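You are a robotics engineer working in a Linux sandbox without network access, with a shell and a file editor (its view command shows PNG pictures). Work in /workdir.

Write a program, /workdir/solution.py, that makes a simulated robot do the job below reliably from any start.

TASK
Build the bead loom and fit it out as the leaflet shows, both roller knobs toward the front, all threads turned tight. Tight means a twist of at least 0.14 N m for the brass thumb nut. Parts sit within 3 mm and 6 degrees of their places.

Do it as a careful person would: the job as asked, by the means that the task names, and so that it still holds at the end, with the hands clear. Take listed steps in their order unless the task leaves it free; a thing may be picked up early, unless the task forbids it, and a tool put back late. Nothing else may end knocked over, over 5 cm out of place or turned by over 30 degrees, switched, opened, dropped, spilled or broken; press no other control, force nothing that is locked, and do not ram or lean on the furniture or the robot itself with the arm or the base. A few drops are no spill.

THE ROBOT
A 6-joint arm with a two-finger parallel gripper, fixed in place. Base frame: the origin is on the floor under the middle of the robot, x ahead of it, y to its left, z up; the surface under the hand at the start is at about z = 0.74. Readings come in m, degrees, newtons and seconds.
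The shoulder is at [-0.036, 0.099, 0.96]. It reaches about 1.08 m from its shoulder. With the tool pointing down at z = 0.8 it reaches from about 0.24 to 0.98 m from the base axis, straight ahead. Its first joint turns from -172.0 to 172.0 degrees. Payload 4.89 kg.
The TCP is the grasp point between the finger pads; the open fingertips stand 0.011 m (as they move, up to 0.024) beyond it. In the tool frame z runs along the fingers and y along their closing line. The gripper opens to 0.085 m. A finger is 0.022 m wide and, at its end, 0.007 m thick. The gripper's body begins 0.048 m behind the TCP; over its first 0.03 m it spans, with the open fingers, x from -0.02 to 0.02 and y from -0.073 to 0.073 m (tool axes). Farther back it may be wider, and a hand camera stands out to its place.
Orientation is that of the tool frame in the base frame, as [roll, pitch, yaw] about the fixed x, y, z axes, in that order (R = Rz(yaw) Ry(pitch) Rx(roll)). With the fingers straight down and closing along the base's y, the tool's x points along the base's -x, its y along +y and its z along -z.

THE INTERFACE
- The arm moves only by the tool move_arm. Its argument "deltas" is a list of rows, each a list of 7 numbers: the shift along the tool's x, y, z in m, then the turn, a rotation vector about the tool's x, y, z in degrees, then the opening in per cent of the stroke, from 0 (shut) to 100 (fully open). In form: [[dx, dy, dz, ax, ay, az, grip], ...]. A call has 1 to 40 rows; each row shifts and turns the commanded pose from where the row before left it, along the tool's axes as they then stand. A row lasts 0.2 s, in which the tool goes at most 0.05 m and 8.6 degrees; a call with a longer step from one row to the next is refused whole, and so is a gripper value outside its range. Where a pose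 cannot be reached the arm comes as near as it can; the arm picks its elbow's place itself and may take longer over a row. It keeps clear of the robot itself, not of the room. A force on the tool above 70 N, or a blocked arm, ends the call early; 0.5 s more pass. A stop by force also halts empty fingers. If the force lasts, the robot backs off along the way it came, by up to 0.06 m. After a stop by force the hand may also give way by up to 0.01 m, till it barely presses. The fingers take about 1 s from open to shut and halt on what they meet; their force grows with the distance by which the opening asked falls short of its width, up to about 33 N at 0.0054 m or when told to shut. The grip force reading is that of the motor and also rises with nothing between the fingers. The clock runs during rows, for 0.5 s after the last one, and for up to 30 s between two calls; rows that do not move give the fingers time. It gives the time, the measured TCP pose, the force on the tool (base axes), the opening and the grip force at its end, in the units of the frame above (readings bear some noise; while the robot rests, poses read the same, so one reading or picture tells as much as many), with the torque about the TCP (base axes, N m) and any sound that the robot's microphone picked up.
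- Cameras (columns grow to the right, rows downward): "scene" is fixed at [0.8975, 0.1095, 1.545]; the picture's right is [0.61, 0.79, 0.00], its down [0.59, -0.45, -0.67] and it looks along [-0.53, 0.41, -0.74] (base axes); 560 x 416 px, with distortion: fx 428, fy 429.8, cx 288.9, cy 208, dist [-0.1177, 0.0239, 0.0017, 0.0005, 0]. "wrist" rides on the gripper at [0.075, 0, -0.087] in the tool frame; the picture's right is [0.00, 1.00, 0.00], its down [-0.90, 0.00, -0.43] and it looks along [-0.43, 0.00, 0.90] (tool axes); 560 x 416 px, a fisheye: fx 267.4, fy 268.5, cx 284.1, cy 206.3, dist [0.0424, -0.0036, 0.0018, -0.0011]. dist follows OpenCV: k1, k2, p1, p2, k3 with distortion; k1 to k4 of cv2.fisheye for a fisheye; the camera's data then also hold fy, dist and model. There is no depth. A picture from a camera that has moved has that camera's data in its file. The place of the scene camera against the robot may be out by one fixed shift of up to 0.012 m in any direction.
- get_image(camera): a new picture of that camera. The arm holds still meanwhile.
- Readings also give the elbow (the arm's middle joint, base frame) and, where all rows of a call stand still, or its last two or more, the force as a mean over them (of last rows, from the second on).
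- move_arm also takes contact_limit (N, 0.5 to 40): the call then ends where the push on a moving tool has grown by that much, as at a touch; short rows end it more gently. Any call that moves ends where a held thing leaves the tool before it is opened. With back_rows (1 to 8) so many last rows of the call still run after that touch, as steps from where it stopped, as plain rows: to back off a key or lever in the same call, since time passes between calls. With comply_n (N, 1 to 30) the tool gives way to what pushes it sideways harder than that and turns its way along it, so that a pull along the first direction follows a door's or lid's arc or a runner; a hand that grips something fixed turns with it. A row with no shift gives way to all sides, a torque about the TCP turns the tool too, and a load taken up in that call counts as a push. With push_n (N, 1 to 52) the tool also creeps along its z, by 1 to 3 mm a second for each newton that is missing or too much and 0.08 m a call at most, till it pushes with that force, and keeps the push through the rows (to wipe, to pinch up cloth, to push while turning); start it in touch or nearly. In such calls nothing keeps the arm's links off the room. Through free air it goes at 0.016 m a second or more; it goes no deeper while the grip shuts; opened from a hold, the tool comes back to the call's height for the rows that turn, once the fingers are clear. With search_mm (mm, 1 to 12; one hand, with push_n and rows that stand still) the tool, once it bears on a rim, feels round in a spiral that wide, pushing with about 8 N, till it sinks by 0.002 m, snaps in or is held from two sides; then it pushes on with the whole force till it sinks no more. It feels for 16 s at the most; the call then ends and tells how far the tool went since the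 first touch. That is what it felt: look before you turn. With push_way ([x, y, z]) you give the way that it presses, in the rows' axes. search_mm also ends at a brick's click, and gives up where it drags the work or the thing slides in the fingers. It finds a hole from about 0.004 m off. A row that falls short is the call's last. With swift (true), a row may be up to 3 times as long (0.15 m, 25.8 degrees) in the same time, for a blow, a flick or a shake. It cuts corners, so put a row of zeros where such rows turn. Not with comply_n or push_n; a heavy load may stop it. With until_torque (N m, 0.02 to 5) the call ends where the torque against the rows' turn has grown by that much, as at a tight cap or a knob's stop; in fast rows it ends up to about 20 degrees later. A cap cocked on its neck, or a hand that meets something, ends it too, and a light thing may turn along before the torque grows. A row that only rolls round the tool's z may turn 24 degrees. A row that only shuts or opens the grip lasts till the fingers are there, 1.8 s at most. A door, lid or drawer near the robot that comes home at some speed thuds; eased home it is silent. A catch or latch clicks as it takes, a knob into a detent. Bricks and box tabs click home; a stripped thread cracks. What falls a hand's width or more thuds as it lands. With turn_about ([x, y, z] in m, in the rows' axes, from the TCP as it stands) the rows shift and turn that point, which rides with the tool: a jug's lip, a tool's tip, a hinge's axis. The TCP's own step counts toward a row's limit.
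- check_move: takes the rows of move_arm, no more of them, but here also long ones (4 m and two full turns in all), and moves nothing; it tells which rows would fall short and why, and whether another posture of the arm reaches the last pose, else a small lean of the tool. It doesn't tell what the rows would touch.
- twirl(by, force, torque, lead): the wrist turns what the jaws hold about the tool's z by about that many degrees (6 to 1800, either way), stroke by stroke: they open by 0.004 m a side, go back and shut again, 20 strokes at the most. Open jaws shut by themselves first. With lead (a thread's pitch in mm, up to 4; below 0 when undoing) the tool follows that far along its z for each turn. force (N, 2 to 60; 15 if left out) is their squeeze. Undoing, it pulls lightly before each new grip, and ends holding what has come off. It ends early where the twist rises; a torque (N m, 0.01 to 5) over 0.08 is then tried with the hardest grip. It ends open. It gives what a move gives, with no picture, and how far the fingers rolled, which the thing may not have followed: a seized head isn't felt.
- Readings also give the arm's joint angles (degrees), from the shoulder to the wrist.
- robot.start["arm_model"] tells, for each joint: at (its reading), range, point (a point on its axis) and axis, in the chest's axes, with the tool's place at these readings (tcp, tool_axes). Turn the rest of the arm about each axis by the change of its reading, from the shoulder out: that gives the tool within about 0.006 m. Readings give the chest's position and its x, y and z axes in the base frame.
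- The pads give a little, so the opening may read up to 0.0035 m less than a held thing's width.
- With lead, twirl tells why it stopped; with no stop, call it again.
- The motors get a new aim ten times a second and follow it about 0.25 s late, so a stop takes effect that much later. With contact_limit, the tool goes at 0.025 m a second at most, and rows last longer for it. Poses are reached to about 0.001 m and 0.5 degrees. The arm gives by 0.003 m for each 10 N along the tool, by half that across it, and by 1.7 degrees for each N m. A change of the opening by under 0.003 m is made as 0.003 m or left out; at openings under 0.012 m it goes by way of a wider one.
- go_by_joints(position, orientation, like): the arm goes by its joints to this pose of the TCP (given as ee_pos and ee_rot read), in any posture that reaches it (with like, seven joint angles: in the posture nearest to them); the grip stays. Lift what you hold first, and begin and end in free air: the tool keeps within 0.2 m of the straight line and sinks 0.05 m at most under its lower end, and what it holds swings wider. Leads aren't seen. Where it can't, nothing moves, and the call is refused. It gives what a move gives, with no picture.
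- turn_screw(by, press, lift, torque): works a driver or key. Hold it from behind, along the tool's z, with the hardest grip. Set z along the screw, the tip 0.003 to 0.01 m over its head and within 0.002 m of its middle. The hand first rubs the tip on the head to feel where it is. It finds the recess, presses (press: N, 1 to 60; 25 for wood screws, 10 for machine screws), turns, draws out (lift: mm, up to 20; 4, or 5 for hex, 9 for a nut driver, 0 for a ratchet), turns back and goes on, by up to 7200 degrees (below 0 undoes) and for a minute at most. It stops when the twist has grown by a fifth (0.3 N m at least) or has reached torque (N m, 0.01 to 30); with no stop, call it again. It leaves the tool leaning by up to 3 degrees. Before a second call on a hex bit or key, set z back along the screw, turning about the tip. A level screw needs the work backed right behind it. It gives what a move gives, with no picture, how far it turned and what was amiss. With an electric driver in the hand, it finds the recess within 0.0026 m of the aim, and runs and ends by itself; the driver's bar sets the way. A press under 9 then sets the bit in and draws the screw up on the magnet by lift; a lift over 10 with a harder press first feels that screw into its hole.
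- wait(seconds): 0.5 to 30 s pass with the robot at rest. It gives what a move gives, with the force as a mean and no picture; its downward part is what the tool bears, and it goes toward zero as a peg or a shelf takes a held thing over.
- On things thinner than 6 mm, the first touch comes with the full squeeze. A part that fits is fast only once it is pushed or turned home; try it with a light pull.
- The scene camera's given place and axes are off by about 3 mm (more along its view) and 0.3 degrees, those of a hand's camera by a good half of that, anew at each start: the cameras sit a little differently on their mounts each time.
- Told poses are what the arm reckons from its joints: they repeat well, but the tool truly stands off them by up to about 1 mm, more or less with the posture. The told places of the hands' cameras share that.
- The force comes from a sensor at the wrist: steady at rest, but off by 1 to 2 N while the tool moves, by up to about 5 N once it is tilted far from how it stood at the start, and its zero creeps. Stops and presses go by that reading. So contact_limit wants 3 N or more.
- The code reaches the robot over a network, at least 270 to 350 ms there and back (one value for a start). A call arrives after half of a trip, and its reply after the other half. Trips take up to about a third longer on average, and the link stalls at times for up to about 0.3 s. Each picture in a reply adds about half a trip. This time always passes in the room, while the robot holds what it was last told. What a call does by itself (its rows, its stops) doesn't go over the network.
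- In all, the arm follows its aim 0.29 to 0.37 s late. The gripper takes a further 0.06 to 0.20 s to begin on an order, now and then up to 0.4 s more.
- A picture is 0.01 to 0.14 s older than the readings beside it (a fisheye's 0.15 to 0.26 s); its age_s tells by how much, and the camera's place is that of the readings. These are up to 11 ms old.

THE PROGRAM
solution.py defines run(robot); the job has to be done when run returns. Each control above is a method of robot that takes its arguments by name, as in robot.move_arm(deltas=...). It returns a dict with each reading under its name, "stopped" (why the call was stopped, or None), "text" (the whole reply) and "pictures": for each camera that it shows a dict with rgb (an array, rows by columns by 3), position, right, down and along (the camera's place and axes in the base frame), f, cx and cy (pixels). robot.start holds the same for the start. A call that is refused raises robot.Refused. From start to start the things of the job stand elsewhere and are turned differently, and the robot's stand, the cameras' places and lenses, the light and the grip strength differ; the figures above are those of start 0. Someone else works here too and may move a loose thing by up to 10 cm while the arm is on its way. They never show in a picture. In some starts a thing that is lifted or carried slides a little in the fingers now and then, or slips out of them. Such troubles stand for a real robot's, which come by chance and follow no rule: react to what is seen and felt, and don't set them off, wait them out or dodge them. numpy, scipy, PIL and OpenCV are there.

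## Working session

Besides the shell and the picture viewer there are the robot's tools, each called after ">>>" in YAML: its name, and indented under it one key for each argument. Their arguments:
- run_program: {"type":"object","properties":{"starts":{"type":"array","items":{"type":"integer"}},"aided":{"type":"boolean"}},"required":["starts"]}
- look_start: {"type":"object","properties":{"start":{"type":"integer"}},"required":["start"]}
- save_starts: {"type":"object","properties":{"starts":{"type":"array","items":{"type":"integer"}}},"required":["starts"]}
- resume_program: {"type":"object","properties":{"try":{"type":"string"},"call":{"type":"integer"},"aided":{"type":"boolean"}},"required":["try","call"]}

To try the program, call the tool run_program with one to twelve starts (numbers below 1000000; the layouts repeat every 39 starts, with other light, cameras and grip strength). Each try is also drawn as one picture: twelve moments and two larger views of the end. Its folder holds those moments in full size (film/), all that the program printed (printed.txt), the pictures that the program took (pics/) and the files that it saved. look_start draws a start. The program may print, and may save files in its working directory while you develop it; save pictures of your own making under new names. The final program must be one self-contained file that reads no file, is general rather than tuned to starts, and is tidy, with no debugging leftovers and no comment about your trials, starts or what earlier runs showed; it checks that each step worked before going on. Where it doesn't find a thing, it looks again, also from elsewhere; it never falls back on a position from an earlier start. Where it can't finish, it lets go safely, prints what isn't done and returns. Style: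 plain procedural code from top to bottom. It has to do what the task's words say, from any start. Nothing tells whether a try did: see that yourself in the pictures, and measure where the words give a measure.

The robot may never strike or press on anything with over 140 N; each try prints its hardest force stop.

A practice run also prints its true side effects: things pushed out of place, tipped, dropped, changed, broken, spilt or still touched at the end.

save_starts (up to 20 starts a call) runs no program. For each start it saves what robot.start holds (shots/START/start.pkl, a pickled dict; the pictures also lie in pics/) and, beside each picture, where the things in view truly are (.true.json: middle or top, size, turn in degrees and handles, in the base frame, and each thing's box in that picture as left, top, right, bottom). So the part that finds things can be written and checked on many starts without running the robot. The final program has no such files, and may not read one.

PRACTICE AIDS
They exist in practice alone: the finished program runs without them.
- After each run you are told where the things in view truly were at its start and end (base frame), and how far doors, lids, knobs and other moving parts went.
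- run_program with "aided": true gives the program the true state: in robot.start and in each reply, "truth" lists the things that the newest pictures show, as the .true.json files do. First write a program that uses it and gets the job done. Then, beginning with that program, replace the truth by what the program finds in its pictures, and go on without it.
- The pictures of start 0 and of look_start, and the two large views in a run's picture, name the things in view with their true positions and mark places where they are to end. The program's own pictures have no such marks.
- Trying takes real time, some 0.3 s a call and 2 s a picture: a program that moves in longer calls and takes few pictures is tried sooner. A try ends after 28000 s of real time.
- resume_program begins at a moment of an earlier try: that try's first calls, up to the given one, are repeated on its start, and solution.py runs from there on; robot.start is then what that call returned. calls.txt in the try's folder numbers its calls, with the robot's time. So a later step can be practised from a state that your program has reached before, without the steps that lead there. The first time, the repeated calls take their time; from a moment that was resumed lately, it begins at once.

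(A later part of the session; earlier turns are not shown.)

```bash
cd /workdir && ls && wc -l src/*.py && cat src/geo.py src/kit.py
```

```text
__pycache__
base.py
dev.py
e1.py
e2.py
e3.py
e4.py
fit0.pkl
geo_meas.py
meas.py
mk.sh
mon.txt
o1.txt
o2.txt
pics
runs
sheet.py
shots
solution.py
src
start0
t1.py
t10.py
t11.py
t12.py
t13.py
t14.py
t15.py
t2.py
t3.py
t4.py
t5.py
t6.py
t7.py
t8.py
t9.py
tr.py
u.py
v
  457 src/cam.py
   24 src/devlog.py
  229 src/geo.py
  130 src/grip.py
   66 src/kin.py
   74 src/kit.py
  171 src/look.py
  167 src/mot.py
   45 src/mot0.py
 1363 total
import itertools

import cv2
import numpy as np
from scipy.spatial import cKDTree
from scipy.spatial.distance import cdist
from scipy.spatial.transform import Rotation

MM = 0.001
X, Y, Z = np.eye(3)


class Record:
    """A bag of named values."""

    def __init__(self, **values):
        vars(self).update(values)


class Setback(Exception):
    """A step did not work out; the text says why."""


# ---------------------------------------------------------------- poses (4 x 4 matrices)

def unit(v):
    v = np.asarray(v, float)
    return v / (np.linalg.norm(v, axis=-1, keepdims=True) + 1e-12)


def pose(place=(0, 0, 0), axes=np.eye(3)):
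    T = np.eye(4)
    T[:3, :3], T[:3, 3] = axes, place
    return T


def shift(x=0.0, y=0.0, z=0.0):
    return pose((x, y, z))


def turn(axis, degrees):
    return pose(axes=Rotation.from_rotvec(unit(axis) * np.radians(degrees)).as_matrix())


def inverse(T):
    return pose(-T[:3, :3].T @ T[:3, 3], T[:3, :3].T)


def carry(T, points):
    return points @ T[:3, :3].T + T[:3, 3]


def nudged(T, step):
    """T shifted by step[:3] and turned about its own origin by step[3:], in outer axes."""
    return pose(T[:3, 3] + step[:3], Rotation.from_rotvec(step[3:]).as_matrix() @ T[:3, :3])


def difference(A, B):
    """The step with which nudged() takes A to B."""
    return np.r_[B[:3, 3] - A[:3, 3], Rotation.from_matrix(B[:3, :3] @ A[:3, :3].T).as_rotvec()]


def distance(A, B):
    return np.linalg.norm(A[:3, 3] - B[:3, 3])


def angle(a, b):
    return np.degrees(np.arccos(np.clip(unit(a) @ unit(b), -1, 1)))


def swing(a, b):
    """The shortest turn that takes direction a to direction b."""
    axis = np.cross(a, b)
    return turn(axis if np.linalg.norm(axis) > 1e-9 else np.cross(a, [0.6, 0.5, 0.6]), angle(a, b))


def bearing(v):
    return np.degrees(np.arctan2(v[1], v[0]))


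# ---------------------------------------------------------------- solid models

def block(colour, size, at=(0, 0, 0)):
    return Record(round=False, colour=colour, half=np.array(size) * MM / 2, at=np.array(at) * MM)


def drum(colour, width, length, at=(0, 0, 0)):
    return Record(round=True, colour=colour, half=np.array([width, width, length]) * MM / 2,
                  at=np.array(at) * MM)


def depth_outside(piece, points):
    """Signed distance of points from a block or drum."""
    d = points - piece.at
    if piece.round:
        q = np.stack([np.hypot(d[..., 0], d[..., 1]), np.abs(d[..., 2])], -1) - piece.half[1:]
    else:
        q = np.abs(d) - piece.half
    return np.linalg.norm(np.maximum(q, 0), axis=-1) + np.minimum(q.max(-1), 0)


def clearance(shape, points):
    """Signed distance of points, given in the shape's axes, from its material."""
    d = np.min([depth_outside(p, points) for p in shape.solids], 0)
    for cut in shape.cuts:
        d = np.maximum(d, -depth_outside(cut, points))
    return d


def spread(half, spacing):
    n = max(1, round(2 * half / spacing))
    return (np.arange(n) + 0.5) * 2 / n - 1


def circle(radius, spacing):
    a = np.pi * spread(max(np.pi * radius, 6 * spacing), spacing)
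    return np.stack([np.cos(a), np.sin(a), 0 * a], -1)


def piece_edges(piece, spacing):
    """Rows of (point in units of the half sizes, one face's normal, the other's)."""
    if piece.round:
        return [(r + s * Z, r, s * Z) for s in (-1, 1) for r in circle(piece.half[0], spacing)]
    rows = []
    for k, s, t in itertools.product(range(3), (-1, 1), (-1, 1)):
        along, a, b = np.roll(np.eye(3), -k, 0)
        rows += [(u * along + s * a + t * b, s * a, t * b) for u in spread(piece.half[k], spacing)]
    return rows


def piece_faces(piece, spacing):
    """Rows of (point in units of the half sizes, normal)."""
    rows = []
    for k, s in itertools.product((2,) if piece.round else range(3), (-1, 1)):
        normal, a, b = np.roll(np.eye(3), -k, 0)
        rows += [(s * normal + u * a + v * b, s * normal)
                 for u in spread(piece.half @ a, spacing) for v in spread(piece.half @ b, spacing)
                 if not piece.round or np.hypot(u, v) < 0.9]
    if piece.round:
        rows += [(r + u * Z, r) for u in spread(piece.half[2], spacing)
                 for r in circle(piece.half[0], spacing)]
    return rows


def model(solids, cuts=(), spacing=2.5, rests=((Z, 0),), twins=()):
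    """A shape of solids less cuts, with sample points on its edges and faces.

    rests: each way it may lie, as (its axis that points up, the turn after which it looks alike).
    twins: the axes about which half a turn changes only details of its look.
    """
    shape = Record(solids=solids, cuts=list(cuts), spacing=spacing * MM, rests=rests, templates={},
                   twins=[np.eye(4)] + [turn(axis, 180) for axis in twins])
    edges, faces, colours = [], [], []
    for piece in shape.solids + shape.cuts:
        at, a, b = np.array(piece_edges(piece, shape.spacing)).transpose(1, 0, 2)
        points = piece.at + piece.half * at
        filled = sum(clearance(shape, points + 0.1 * MM * (s * a + t * b)) < 0
                     for s in (-1, 1) for t in (-1, 1))
        keep = (filled == 1) | (filled == 2) & (piece.half[2] < 0.1 * MM)
        edges.append(np.hstack([points, np.cross(a, b)])[keep])
    for piece in solids:
        at, normals = np.array(piece_faces(piece, 1.6 * shape.spacing)).transpose(1, 0, 2)
        points = piece.at + piece.half * at
        keep = (clearance(shape, points + 0.03 * MM * normals) > 0) \
            & (clearance(shape, points - 0.03 * MM * normals) < 0)
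        faces.append(np.hstack([points, normals])[keep])
        colours += [piece.colour] * keep.sum()
    shape.edges, shape.tangents = np.hsplit(np.vstack(edges), 2)
    shape.faces, shape.normals = np.hsplit(np.vstack(faces), 2)
    shape.colours = np.array(colours)
    shape.points = np.vstack([shape.edges, shape.faces])
    shape.core = shape.faces - 2.5 * MM * shape.normals
    shape.core = shape.core[clearance(shape, shape.core) < -2 * MM]
    shape.radius = np.linalg.norm(shape.points, axis=1).max()
    return shape


def passage(piece, starts, ways):
    """Where rays enter and leave a block or drum, as lengths along them."""
    d = starts - piece.at
    ways = np.where(np.abs(ways) < 1e-9, 1e-9, ways)
    a, b = (-piece.half - d) / ways, (piece.half - d) / ways
    enter, leave = np.minimum(a, b).max(-1), np.maximum(a, b).min(-1)
    if piece.round:
        flat = ways[:, 0] ** 2 + ways[:, 1] ** 2
        middle = -(d[:, 0] * ways[:, 0] + d[:, 1] * ways[:, 1]) / flat
        room = middle ** 2 - (d[:, 0] ** 2 + d[:, 1] ** 2 - piece.half[0] ** 2) / flat
        half = np.sqrt(np.maximum(room, 0))
        enter, leave = np.maximum(enter, middle - half), np.minimum(leave, middle + half)
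    return np.maximum(enter, 0), leave


def screened(shape, points, eye):
    """Which points the shape hides from the eye (all in the shape's axes)."""
    ways = unit(eye - points)
    hollows = [passage(cut, points, ways) for cut in shape.cuts]
    hidden = np.zeros(len(points), bool)
    for piece in shape.solids:
        enter, leave = passage(piece, points, ways)
        length = leave - enter
        for a, b in hollows:
            length = length - np.maximum(np.minimum(leave, b) - np.maximum(enter, a), 0)
        hidden |= length > 0.15 * MM
    return hidden


def outline(shape, eye):
    """Points and directions of the edges and round flanks that the eye sees."""
    points, tangents = [shape.edges], [shape.tangents]
    for piece in shape.solids:
        way = (eye - piece.at) * [1, 1, 0]
        if not piece.round or piece.half[2] < MM or np.linalg.norm(way) < 1.5 * piece.half[0]:
            continue
        c = piece.half[0] / np.linalg.norm(way)
        along = spread(piece.half[2], shape.spacing)[:, None] * Z
        for side in (-1, 1):
            out = c * unit(way) + side * np.sqrt(1 - c * c) * unit([-way[1], way[0], 0])
            points.append(piece.at + piece.half * (along + out))
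            tangents.append(0 * along + Z)
    points, tangents = np.vstack(points), np.vstack(tangents)
    seen = ~screened(shape, points, eye)
    return points[seen], tangents[seen]


def facing(shape, eye):
    """Points and colours of the faces that the eye sees."""
    seen = (np.sum(unit(eye - shape.faces) * shape.normals, 1) > 0.3) & (shape.colours != ANY)
    seen[seen] = ~screened(shape, shape.faces[seen], eye)
    return shape.faces[seen], shape.colours[seen]


# ---------------------------------------------------------------- the kit (models in mm)

TABLE = 0.74
PINE, WALNUT, FELT, BRASS, RED, BLUE, TEAL, PINK, PLAIN, TOOTHED, BLACK, ANY = range(12)
# Per colour: hue and its spread (degrees), least and greatest saturation (log-RGB), greatest brightness.
PALETTE = np.array([[-55, 10, 0.2, 0.58, 999], [-32, 11, 0.12, 0.6, 999], [113, 35, 0.04, 0.18, 999],
                    [-76, 10, 0.48, 4, 999], [-2, 12, 0.55, 4, 999], [120, 15, 0.3, 4, 999],
                    [180, 20, 0.3, 4, 999], [25, 13, 0.28, 4, 999], [0, 1e4, -1, 0.1, 999],
                    [0, 1e4, -1, 0.2, 999], [0, 1e4, -1, 0.2, 80]], np.float32)
TOOTH_PITCH = 0.00286
BOARDS = ("bed", "tray", "comb block")
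PARTS = {"roller": 2, "bridge": 2, "cheek": 4, "tin": 1, "red spool": 1, "blue spool": 1,
         "needle case": 1, "nut": 4, "comb": 2}
TWO_ENDED = ("red spool", "blue spool", "nut")
HOLDERS = {"roller": "chocks", "needle case": "ring"}
STROKE = 0.085
CORNERS = list(itertools.product((-1, 1), (1, -1)))
HALF_UP = unit([1, 0, 1])

SHAPES = {
    "bed": model([block(PINE, (292, 136, 20), (0, 0, -10))]
                 + [drum(ANY, 5.6, 82, (92.1 * x, 42 * y, 41)) for x, y in CORNERS]
                 + [drum(PINE, 5.8, 23, (x, 44.2, 11.5)) for x in (-46, 0)],
                 [block(ANY, (58.9, 20.3, 6), (108 * x, 42 * y, -3)) for x, y in CORNERS]
                 + [drum(ANY, 47.3, 6, (0, -25, -3)), drum(ANY, 16, 12, (46, 44.2, -6))],
                 4, [(Z, 180)], [Z]),
    "tray": model([block(PINE, (219, 256, 8)), block(FELT, (212, 249, 0.1), (0, 0, 4.05))],
                  [], 7, [(Z, 180)]),
    "comb block": model([block(PINE, (80, 70, 8))],
                        [block(ANY, (7.3, 51.5, 6), (23.2 * x, 0, 1)) for x in (-1, 1)], 3, [(Z, 180)]),
    "ring": model([drum(PINE, 24.5, 14, (0, 0, -23))], [drum(ANY, 16.5, 14, (0, 0, -23))]),
    "chocks": model([block(PINE, (12, 4.5, 6), (-6, 14.5 * y, 29 * z)) for y, z in CORNERS]),
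    "cheek": model([block(PINE, (57, 18, 63))],
                   [drum(ANY, 7.3, 63, (-15.4, 0, 0)), block(ANY, (8.7, 18, 15.8), (13.2, 0, 23.6))],
                   2.5, [(Z, 180), (Y, 180), (X, 180), (unit([0, 5, 2]), 360)], [X, Y, Z]),
    "bridge": model([block(WALNUT, (53, 102, 12))],
                    [block(ANY, (33.4, 67, 12), (9.8, 0, 0)), block(ANY, (6.5, 50.5, 9), (-16.8, 0, 1.5))]
                    + [drum(ANY, 7.5, 12, (-17, 42 * y, 0)) for y in (-1, 1)], 2.5, [(Z, 360)], [X]),
    "roller": model([drum(WALNUT, 24, 64), drum(ANY, 7.2, 104), drum(TEAL, 23.2, 14, (0, 0, -59))],
                    [], 2.5, [(X, 360)]),
    "comb": model([block(ANY, (6, 48, 18.5), (0, 0, -1.75)), block(TOOTHED, (6, 48, 3.5), (0, 0, 9.25))],
                  [], 2, [(Z, 180), (X, 360)]),
    "tin": model([drum(PINK, 43.2, 18, (0, 0, -4)), drum(PLAIN, 45.2, 8, (0, 0, 9)),
                  drum(ANY, 35.7, 0.1, (0, 0, 13.05))], [], 2.5, [(Z, 0), (unit([1, 0, 3]), 360)]),
    "needle case": model([drum(BRASS, 14.1, 44, (0, 0, -8)), drum(BLACK, 14.6, 16, (0, 0, 22))],
                         [], 2, [(Z, 0), (X, 360)]),
    "nut": model([drum(BRASS, 21.4, 13)], [drum(ANY, 6.5, 13)], 2, [(Z, 0), (X, 180)]),
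}
for spool, thread in (("red spool", RED), ("blue spool", BLUE)):
    SHAPES[spool] = model([drum(thread, 24.7, 30)] + [drum(PINE, 25.7, 3, (0, 0, z)) for z in (-16.5, 16.5)],
                          [drum(ANY, 7.8, 36)], 2, [(Z, 0), (X, 180), (HALF_UP, 360)])


def fingertip(gap):
    """How far the fingertips stand beyond the TCP at this opening."""
    return np.sqrt(0.0575 ** 2 - (gap / 2 - 0.0055) ** 2) - 0.0339


def hand_blocks(gap):
    """The fingers, their links and the palm in tool axes, as (low corner, high corner)."""
    y, z = gap / 2 / MM, fingertip(gap) / MM
    wide = max(y + 32, 64)
    side = [((-11, y, z - 38), (11, y + 7.5, z)),
            ((-8, y + 7, z - 38), (8, y + 13, z - 9)),
            ((-14, y + 1, z - 58), (14, y + 17, z - 37)),
            ((-14, y + 17, z - 58), (14, y + 32, z - 44)),
            ((-20, min(y, 14), -90), (20, wide, z - 56))]
    other = [((a[0], -b[1], a[2]), (b[0], -a[1], b[2])) for a, b in side]
    return np.array(side + other + [((-32, -38, -90), (32, 38, -64))]) * MM


WRIST_BLOCKS = np.array([((-44, -44, -230), (44, 44, -90)), ((30, -30, -140), (104, 30, -70))]) * MM
```

```bash
cd /workdir && cat src/cam.py
```

```text
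# ---------------------------------------------------------------- pictures

MOUNT = pose((0.075, 0, -0.088), Rotation.from_euler("xyz", (-25.5, 0, 90), degrees=True).as_matrix())
CANVAS, CANVAS_FOCUS = 640, 250
SURE = 0.3
WIDE, NARROW = (11, 9, 8, 7, 6, 5, 4, 3, 2, 2, 1.5), (4, 3, 3, 2, 2, 1.5)
LOOSE = np.array([0.02, 0.02, 0.01, 0.3, 0.3, 0.5])
LEVEL = np.array([0.02, 0.02, 0.0005, 0.002, 0.002, 0.5])

world = Record(things=[], views=[], mount_error=np.eye(4), tall=np.zeros((0, 3)))


def project(view, points):
    """Pixel places, in the fisheye picture, of points given in the base frame."""
    q = (points - view.pose[:3, 3]) @ view.pose[:3, :3]
    r = np.hypot(q[..., 0], q[..., 1]) + 1e-12
    t = np.arctan2(r, q[..., 2])
    s, k = np.minimum(t * t, 3), view.dist
    scale = t * (1 + s * (k[0] + s * (k[1] + s * (k[2] + s * k[3])))) / r
    return q[..., :2] * scale[..., None] * view.focus + view.centre


def sample(image, pixels):
    """Bilinear values of an image at an array of pixel places; zero outside it."""
    count = pixels.size // 2
    grid = np.zeros((count // 256 + 1, 256, 2), np.float32)
    grid.reshape(-1, 2)[:count] = pixels.reshape(-1, 2)
    values = cv2.remap(image, grid, None, cv2.INTER_LINEAR).reshape(-1, *image.shape[2:])
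    return values[:count].reshape(pixels.shape[:-1] + image.shape[2:])


def in_sight(view, points):
    return sample(view.free, project(view, points)) > 254


def as_view(picture, gap):
    """A white-balanced picture with its camera, and a mask of what the hand leaves free."""
    axes = np.transpose([picture["right"], picture["down"], picture["along"]])
    told = pose(picture["position"], Rotation.from_matrix(axes).as_matrix())
    view = Record(told=told, pose=told @ world.mount_error, tool=told @ inverse(MOUNT), maps=None,
                  dist=picture["dist"], focus=np.array([picture["f"], picture["fy"]]),
                  centre=np.array([picture["cx"], picture["cy"]]))
    image = cv2.GaussianBlur(picture["rgb"].astype(np.float32), (0, 0), 0.7) + 4
    view.grey = np.log(picture["rgb"].mean(2).astype(np.float32) + 10)
    view.free = np.zeros(image.shape[:2], np.uint8)
    cv2.circle(view.free, view.centre.astype(int), int(1.08 * view.focus[0]), 255, -1)
    view.free[:3] = view.free[-3:] = view.free[:, :3] = view.free[:, -3:] = 0
    grid = np.array(list(itertools.product((0, 0.5, 1), repeat=3)))
    for low, high in hand_blocks(gap):
        hull = cv2.convexHull(project(view, carry(view.tool, low + grid * (high - low))).astype(np.int32))
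        cv2.fillConvexPoly(view.free, hull, 0)
    view.free = cv2.erode(view.free, np.ones((7, 7)))
    some = np.log(image[::4, ::4][view.free[::4, ::4] > 0])
    grey = some[np.ptp(some, axis=1) <= max(0.2, np.percentile(np.ptp(some, axis=1), 15))]
    white = np.median(grey[grey[:, 1] >= np.median(grey[:, 1])], 0)
    view.image = image * np.exp(np.log(180) - white).astype(np.float32)
    return view


def likeness(rgb, colour):
    """How well pixels match a colour of the palette (or one colour each), from 0 to 1."""
    logs = np.log(rgb + 1e-3)
    a, b = logs[..., 0] - logs[..., 1], logs[..., 2] - logs[..., 1]
    hue, width, low, high, bright = PALETTE[colour].T
    off = (np.degrees(np.arctan2(b, a)) - hue + 180) % 360 - 180
    level = np.hypot(a, b)
    inside = np.minimum((level - low) / (0.5 * np.abs(low)), (high - level) / (0.4 * high))
    inside = np.minimum(inside, (bright - rgb[..., 1]) / 40)
    return np.exp(-0.5 * (off / width) ** 2) * np.clip(inside + 0.5, 0, 1)


# ---------------------------------------------------------------- fitting a model to pictures

def unscreened(view, points, T, others):
    """Which points, of a thing at pose T, neither the hand nor the other things hide."""
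    seen, eye = in_sight(view, points), view.pose[:3, 3]
    way, size = unit(eye - T[:3, 3]), np.linalg.norm(points - T[:3, 3], axis=1).max(initial=0)
    for other in others:
        shape, d = SHAPES[other.name], other.pose[:3, 3] - T[:3, 3]
        if other.name != "tray" and np.linalg.norm(d - max(d @ way, 0) * way) < size + shape.radius:
            back = inverse(other.pose)
            seen[seen] = ~screened(shape, carry(back, points[seen] + MM * way), carry(back, eye))
    return seen


def visible_edges(name, T, view, others):
    """The visible edge points and directions of a thing, in its own axes."""
    points, tangents = outline(SHAPES[name], carry(inverse(T), view.pose[:3, 3]))
    seen = unscreened(view, carry(T, points), T, others)
    return points[seen], tangents[seen]


def edge_offsets(view, points, tangents, reach):
    """Seek the picture's edges across the model's: offsets (px), contrasts, and px per metre."""
    pixels = project(view, points[:, None] + 1e-5 * np.vstack([0 * X, X, Y, Z]))
    slopes = (pixels[:, 1:] - pixels[:, :1]) / 1e-5
    along = np.einsum("nk,nkj->nj", tangents, slopes)
    long_enough = np.linalg.norm(along, axis=1) > 0.3 * np.linalg.norm(slopes, axis=2).max(1)
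    along = unit(along)
    across = along[:, ::-1] * [-1, 1]
    steps = np.arange(-reach - 1.5, reach + 1.6, 0.5)
    line = pixels[:, :1] + steps[:, None] * across[:, None]
    profile = sum(sample(view.image, line + k * along[:, None]) for k in (-1.5, 0, 1.5)) / 3
    change = profile[:, 4:] - profile[:, :-4]
    tint = change - change.mean(-1, keepdims=True)
    contrast = np.sqrt(np.mean(change ** 2 + 4 * tint ** 2, -1)) / (profile.mean((1, 2))[:, None] + 15)
    before, here, after, steps = contrast[:, :-2], contrast[:, 1:-1], contrast[:, 2:], steps[3:-3]
    merit = ((here >= before) & (here > after)) * np.minimum(here, 0.3) * np.exp(-1.4 * (steps / reach) ** 2)
    best = np.arange(len(points)), merit.argmax(1)
    bend = np.minimum(before[best] - 2 * here[best] + after[best], -1e-6)
    offsets = steps[best[1]] + np.clip(0.25 * (before[best] - after[best]) / bend, -0.25, 0.25)
    return offsets, here[best] * (merit[best] > 0) * long_enough, np.einsum("nkj,nj->nk", slopes, across)


def firmness(name, contrast):
    """How surely a contrast marks an edge of this thing; bare metal stands out little."""
    faint = 0.02 if name == "comb" else 0.035
    return np.clip(contrast / faint - 1, 0, 2) / 2


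def edge_equations(name, T, view, edges, reach):
    """Weighted linear equations that tie a small move of the thing to the edges seen."""
    points = carry(T, edges[0])
    offsets, contrast, slopes = edge_offsets(view, points, edges[1] @ T[:3, :3].T, reach)
    weights = np.sqrt(firmness(name, contrast) / (1 + (offsets / (0.35 * reach)) ** 2))
    return points, slopes * weights[:, None], offsets * weights


def fit(name, guess, views, others=(), give=LOOSE, reaches=WIDE, axes=np.eye(3)):
    """The pose near the guess that suits the pictures; `give` is the guess's doubt along `axes`."""
    frame = np.kron(np.eye(2), axes)
    prior = frame @ np.diag(give ** -2.0) @ frame.T
    T = guess
    for count, reach in enumerate(reaches):
        if count % 3 == 0:
            edges = [visible_edges(name, T, view, others) for view in views]
        H, g = prior.copy(), prior @ difference(T, guess)
        for view, seen in zip(views, edges):
            if len(seen[0]):
                points, slopes, offsets = edge_equations(name, T, view, seen, reach)
                A = np.hstack([slopes, np.cross(points - T[:3, 3], slopes)])
                H, g = H + A.T @ A, g + A.T @ offsets
        T = nudged(T, np.linalg.solve(H, g))
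    return T


def remount(error, views):
    world.mount_error = error
    for view in views:
        view.pose, view.maps = view.told @ error, None


def calibrate(things, views):
    """Fit the camera's place on the hand, together with the poses of level things that the views show."""
    prior = np.r_[[0.003] * 3, [0.004] * 3, np.tile(LEVEL * [1, 1, 0.1, 1, 1, 1], len(things))] ** -2.0
    for reach in (7, 6, 5, 4, 3, 3, 2, 2, 1.5, 1.5):
        H, g = np.diag(prior), np.zeros(len(prior))
        g[:6] = prior[:6] * difference(world.mount_error, np.eye(4))
        for (k, thing), view in itertools.product(enumerate(things, 1), views):
            edges = visible_edges(thing.name, thing.pose, view, ())
            if len(edges[0]):
                points, slopes, offsets = edge_equations(thing.name, thing.pose, view, edges, reach)
                A, eye, axes = np.zeros((len(points), len(prior))), view.pose[:3, 3], view.told[:3, :3]
                A[:, :6] = -np.hstack([slopes @ axes, np.cross(points - eye, slopes) @ axes])
                A[:, 6 * k:6 * k + 6] = np.hstack([slopes, np.cross(points - thing.pose[:3, 3], slopes)])
                H, g = H + A.T @ A, g + A.T @ offsets
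        steps = np.linalg.solve(H, g).reshape(-1, 6)
        remount(nudged(world.mount_error, steps[0]), views)
        for thing, step in zip(things, steps[1:]):
            thing.pose = nudged(thing.pose, step)


def support(name, T, views, others=()):
    """How well edges and colours bear out a thing at this pose, from 0 to 1."""
    edges, colours = [], []
    for view in views:
        points, tangents = visible_edges(name, T, view, others)
        if len(points):
            offsets, contrast, _ = edge_offsets(view, carry(T, points), tangents @ T[:3, :3].T, 2)
            edges += list(firmness(name, contrast) * np.exp(-0.5 * (offsets / 0.8) ** 2))
        points, wanted = facing(SHAPES[name], carry(inverse(T), view.pose[:3, 3]))
        seen = unscreened(view, carry(T, points), T, others)
        colours += list(likeness(sample(view.image, project(view, carry(T, points[seen]))), wanted[seen]))
    return sum(edges) / (len(edges) + 12) * np.sqrt(sum(colours) / (len(colours) + 3))


def teeth(T, views):
    """How clearly a comb's teeth show along the edge that this pose takes for its top, from 0 to 1."""
    y, best = np.linspace(-0.022, 0.022, 89), 0
    waves = np.exp(2j * np.pi * y / TOOTH_PITCH * np.array([[1], [0.7], [0.8], [1.2]])) * np.hanning(len(y))
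    for view in views:
        eye = carry(inverse(T), view.pose[:3, 3])
        for x, z in [(0.003 * np.sign(eye[0]), 0.0097)] + [(0, 0.011)] * int(eye[2] > 0.02):
            line = carry(T, np.c_[0 * y + x, y, 0 * y + z])
            if in_sight(view, line).all():
                grey = sample(view.grey, project(view, line))
                power = np.abs(waves @ (grey - grey.mean()) / len(y)) ** 2
                best = max(best, power[0] / (power[0] + 4 * power[1:].mean() + 0.002 ** 2))
    return best


def best_twin(name, T, views, others=()):
    """Of the poses with the same outline, the one whose details the pictures show."""
    if name == "comb":
        return max((T, T @ turn(Y, 180)), key=lambda P: teeth(P, views) + 0.01 * P[2, 2])
    twins = [T @ twin for twin in SHAPES[name].twins]
    if len(twins) == 1:
        return T
    return max(twins, key=lambda P: support(name, P, views, others) + 0.005 * P[2, 2])


def best_views(views, place, count):
    """Near views of a place, from as different sides as there are."""
    spots = place + 0.02 * np.array([0 * X, X, -X, Y, -Y])
    left, chosen = [v for v in views if in_sight(v, spots).sum() >= 4], []

    def merit(view):
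        way = view.pose[:3, 3] - place
        apart = min([angle(way, v.pose[:3, 3] - place) for v in chosen] + [35])
        return (apart + 5) / (way @ way)

    while left and len(chosen) < count:
        chosen.append(left.pop(int(np.argmax([merit(view) for view in left]))))
    return chosen


# ---------------------------------------------------------------- searching pictures for a model

def stripes(grey, period):
    """How strongly each pixel belongs to stripes of this period, from 0 to 1."""
    y, x = np.mgrid[-12:13, -12:13] / period
    strength = 0
    for a in np.arange(8) * np.pi / 8:
        along, across = x * np.cos(a) + y * np.sin(a), y * np.cos(a) - x * np.sin(a)
        window = np.exp(-0.5 * ((along / 1.5) ** 2 + (across / 0.6) ** 2))
        waves = [window / window.sum() * np.exp(2j * np.pi * rate * along) for rate in (1, 0.65)]
        fine, coarse = (np.hypot(cv2.filter2D(grey, -1, w.real), cv2.filter2D(grey, -1, w.imag)) for w in waves)
        strength = np.maximum(strength, fine - coarse)
    return strength ** 2 / (strength ** 2 + max(0.005, 6 * np.percentile(strength, 90)) ** 2)


def overhead_pixels(view):
    """For each pixel of a camera in the same place that looks straight down, the view's pixel."""
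    u = (np.arange(CANVAS) - CANVAS / 2) / CANVAS_FOCUS
    return project(view, view.pose[:3, 3] + np.stack(np.broadcast_arrays(u, u[:, None], -1), -1))


def overhead_maps(view):
    """The view as seen straight down: a map per colour, then maps of edges in 8 directions."""
    if view.maps is None:
        pixels = overhead_pixels(view)
        image, free = sample(view.image, pixels), sample(view.free, pixels) > 254
        small = cv2.GaussianBlur(view.image, (0, 0), 0.6)
        maps = [sample(likeness(small, colour), pixels) for colour in range(ANY)]
        rim = CANVAS // 5
        grey = cv2.remap(view.grey, pixels[rim:-rim, rim:-rim].astype(np.float32), None, cv2.INTER_CUBIC)
        maps[TOOTHED] *= np.pad(stripes(grey, TOOTH_PITCH * CANVAS_FOCUS / (view.pose[2, 3] - TABLE - 0.02)), rim)
        image = cv2.GaussianBlur(image, (0, 0), 0.8)
        level = cv2.blur(image.mean(2), (7, 7)) + 15
        image = image + 1.2 * (image - image.mean(2, keepdims=True))
        gx, gy = (cv2.Sobel(image, cv2.CV_32F, k, 1 - k) / 4 for k in (1, 0))
        xx, xy, yy = (cv2.blur((a * b).mean(2), (3, 3)) / level ** 2 for a, b in ((gx, gx), (gx, gy), (gy, gy)))
        for a in np.arange(8) * np.pi / 8:
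            across = xx * np.sin(a) ** 2 - xy * np.sin(2 * a) + yy * np.cos(a) ** 2
            edge = np.maximum(across - 3 * (xx + yy - across), 0)
            edge = cv2.dilate(edge / (edge + 0.06 ** 2), np.ones((3, 3)))
            maps.append(cv2.GaussianBlur(edge, (0, 0), 1.2))
        view.maps = np.array([np.where(free, 255 * m, 70).astype(np.uint8) for m in maps])
        view.maps[TOOTHED] *= free
    return view.maps


def template(shape, eye, count):
    """Edge points, their directions, face points and their colours, as seen from a direction."""
    key = tuple(np.round(6 * unit(eye)))
    if key not in shape.templates:
        eye = unit(key) * (0.2 + shape.radius)
        (points, tangents), (faces, colours) = outline(shape, eye), facing(shape, eye)
        if not len(faces):
            faces, colours = shape.faces[:1], shape.colours[:1]
        a, b = (np.linspace(0, len(p) - 1, n).astype(int) for p, n in ((points, count), (faces, count // 2)))
        shape.templates[key] = points[a], tangents[a], faces[b], colours[b]
    return shape.templates[key]


def stances(name, up, period, levels):
    """Poses over the origin in which a thing rests, with this axis up, on surfaces at these heights."""
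    shape, T = SHAPES[name], swing(up, Z)
    foot = carry(T, shape.points)[:, 2].min()
    turns = max(1, round(np.radians(period) * min(shape.radius, 0.1) / 0.008))
    return np.array([shift(z=level - foot) @ turn(Z, period * k / turns) @ T
                     for level in (levels if np.max(up) > 0.99 else levels[:1]) for k in range(turns)])


def rate_stances(name, view, poses, places):
    """Edge and colour marks of each pose shifted to each place, in one view."""
    shape, eye = SHAPES[name], view.pose[:3, 3]
    count = 120 if shape.radius > 0.1 else 48
    rows = [template(shape, carry(inverse(T), eye - [*places.mean(0), 0]), count) for T in poses]
    points, tangents, faces, colours = (np.array(column) for column in zip(*rows))
    turned = poses[:, :3, :3].transpose(0, 2, 1)
    points = np.hstack([points, faces]) @ turned + poses[:, None, :3, 3] - eye
    tangents, middle = tangents @ turned, points[:, :count] + [*places.mean(0), 0]
    flat = tangents[..., :2] - middle[..., :2] * tangents[..., 2:] / middle[..., 2:]
    ways = np.round(np.arctan2(flat[..., 1], flat[..., 0]) * 8 / np.pi).astype(int) % 8
    scale = (-CANVAS_FOCUS / points[..., 2:]).astype(np.float32)
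    index = np.hstack([ANY + ways, colours])[..., None].astype(np.int32)
    for k in (1, 0):
        pixel = (points[..., k, None].astype(np.float32) + places[:, k].astype(np.float32)) * scale
        index = index * CANVAS + np.clip(pixel + (CANVAS / 2 + 0.5), 0, CANVAS - 1).astype(np.int32)
    values = overhead_maps(view).ravel()[index]
    return np.array([values[:, :count].mean(1), values[:, count:].mean(1)]) / 255


def guesses(name, rest, views, places, count, others):
    """The most promising rough poses of a thing resting in one way at these places, no two alike."""
    size, found, kept = SHAPES[name].radius, [], []
    tiles = np.floor(places / max(0.07, size)) @ [1, 1000]
    for tile in np.unique(tiles):
        here = places[tiles == tile]
        middle = np.array([*here.mean(0), TABLE + 0.02])
        chosen = best_views(views, middle, 4)
        if chosen:
            poses = stances(name, *rest, levels_near(name, middle))
            edges, colours = np.mean([rate_stances(name, view, poses, here) for view in chosen], 0)
            marks = edges * np.sqrt(colours)
            found += [(marks[i, j], shift(*here[j]) @ poses[i])
                      for i in np.argsort(-marks.max(1))[:10] for j in np.argsort(-marks[i])[:6]]
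    for _, T in sorted(found, key=lambda f: -f[0])[:60 * count]:
        near = [P for P in kept if distance(P, T) < 0.8 * size]
        if len(kept) < count and len(near) < 3 and not any(alike(name, P, T, 0.3 * size) for P in near):
            kept += [T] if name == "tray" or overlap(name, T, others) < 0.45 else []
    return kept


def alike(name, A, B, tolerance):
    """Whether a thing fills about the same space at two poses."""
    shape = SHAPES[name]
    if distance(A, B) > tolerance + 0.3 * shape.radius:
        return False
    return np.percentile(clearance(shape, carry(inverse(A) @ B, shape.edges[::3])), 90) < 0.4 * tolerance


def levels_near(name, place):
    """Heights of the surfaces near a place that a thing may lie on."""
    levels = [TABLE]
    for thing in world.things:
        shape = SHAPES[thing.name]
        if thing.name in ("tray", "comb block", "bed") and name not in ("tray", "bed"):
            if depth_outside(shape.solids[0], carry(inverse(thing.pose), place)) < 0.06:
                top = thing.pose[2, 3] + shape.solids[0].at[2] + shape.solids[0].half[2]
                if min(abs(top - level) for level in levels) > 0.003:
                    levels.append(top)
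    return levels


def coloured_places(name, views, places):
    """Those of the places that show the thing's main colour."""
    shape = SHAPES[name]
    colour = {"tray": FELT, "comb": TOOTHED}.get(name, shape.solids[0].colour)
    total, count = np.zeros(len(places)), np.zeros(len(places))
    for view in views:
        spots = np.c_[places, np.full(len(places), TABLE + 0.018)]
        way = spots - view.pose[:3, 3]
        pixels = way[:, :2] * -CANVAS_FOCUS / way[:, 2:] + CANVAS / 2
        maps = overhead_maps(view)
        width = int((0.05 if name in ("bridge", "tin") else 0.02) * CANVAS_FOCUS / -way[0, 2])
        patch = cv2.blur(maps[colour], (width, width))
        weight = in_sight(view, spots) * (np.abs(pixels - CANVAS / 2).max(1) < CANVAS / 2 - 20)
        total, count = total + weight * sample(patch, pixels) / 255, count + weight
    least = {PINE: 0.45, FELT: 0.2, TOOTHED: 0.005, PINK: 0.02}.get(colour, 0.1)
    return places[total > least * np.maximum(count, 0.5)]


def overlap(name, T, others):
    """The share of a thing's core that would lie inside other things or the table."""
    shape = SHAPES[name]
    points = carry(T, shape.core)
    inside = points[:, 2] < TABLE - 0.001
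    for other in others:
        if distance(T, other.pose) < shape.radius + SHAPES[other.name].radius:
            inside |= clearance(SHAPES[other.name], carry(inverse(other.pose), points)) < 0
    return inside.mean()


def tidied(name, T):
    """The same look with the thing's z up if it has two like ends, and a round thing's x up."""
    if name in TWO_ENDED and T[2, 2] < 0:
        T = T @ turn(X, 180)
    return T @ turn(Z, bearing(T[2, :2])) if SHAPES[name].solids[0].round else T


def examine(name, guess, views, others, reaches=WIDE):
    """Fit a rough pose freely and as lying level; give the better, as a thing with its score."""
    shape = SHAPES[name]
    views = best_views(views, guess[:3, 3], 5)
    if name in ("bed", "tray"):
        T = fit(name, guess, views, others, LEVEL * [1, 1, 0.2, 0.2, 0.2, 1], reaches)
        T = best_twin(name, T, views, others)
        return Record(name=name, pose=T, score=support(name, T, views, others))
    T = fit(name, guess, views, others, LOOSE, reaches)
    T = fit(name, best_twin(name, T, views, others), views, others, reaches=(3, 2, 1.5))
    score = support(name, T, views, others)
    k = np.abs(T[2, :3]).argmax()
    up = T[:3, k] * np.sign(T[2, k])
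    if shape.solids[0].round and k < 2:
        up = unit(Z - T[2, 2] * T[:3, 2])
    if angle(up, Z) < 12:
        level = pose(T[:3, 3], swing(up, Z)[:3, :3] @ T[:3, :3])
        level = fit(name, level, views, others, LEVEL * [1, 1, 6, 1, 1, 1], (3, 2, 1.5))
        level_score = support(name, level, views, others)
        if level_score > 0.96 * score:
            T, score = level, level_score
    foot = carry(T, shape.points)[:, 2].min()
    afloat = max(0, foot - max(levels_near(name, T[:3, 3])) - 0.004)
    score *= max(0, 1 - 4 * overlap(name, T, others)) * max(0.5, 1 - 20 * afloat)
    return Record(name=name, pose=tidied(name, T), score=score * (teeth(T, views) if name == "comb" else 1))


def polish(thing, views, others):
    """The best fit of a thing when it is begun anew from poses near its own."""
    jitter = np.random.default_rng(0).normal(size=(6, 6)) * [0.0015, 0.0015, 0.002, 0.1, 0.1, 0.05]
    for step, reaches in zip(jitter, [WIDE, NARROW, NARROW] * 2):
        again = examine(thing.name, nudged(thing.pose, step), views, others, reaches)
        thing = again if again.score > thing.score else thing
    return thing


def distinct(things):
    """The things, the surest first, without those that share their space with a surer one."""
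    kept = []
    for thing in sorted(things, key=lambda t: -t.score):
        if thing.score > 0.05 and overlap(thing.name, thing.pose, kept) < 0.03:
            kept.append(thing)
    return kept


def search(name, views, places, count, others, effort=1):
    """Up to `count` things of this name at these places, the surest first."""
    places = coloured_places(name, views, places)
    for other in others:
        solid = SHAPES[other.name].solids[0]
        if other.name in ("bed", "comb block") and solid.colour == SHAPES[name].solids[0].colour:
            spots = carry(inverse(other.pose), np.c_[places, np.full(len(places), other.pose[2, 3])])
            places = places[np.any(np.abs(spots[:, :2]) > solid.half[:2] - 0.012, 1)]
    tried = [examine(name, T, views, others) for rest in SHAPES[name].rests
             for T in guesses(name, rest, views, places, effort * (2 + 3 * count), others)]
    tried = distinct(tried)[:count + 2]
    return distinct([t if name in BOARDS else polish(t, views, others) for t in tried])[:count]


def lattice(middle, radius, step):
    u = np.arange(-radius, radius + step / 2, step)
    places = np.stack(np.meshgrid(u, u), -1).reshape(-1, 2)
    return middle[:2] + places[np.hypot(*places.T) <= radius]
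```

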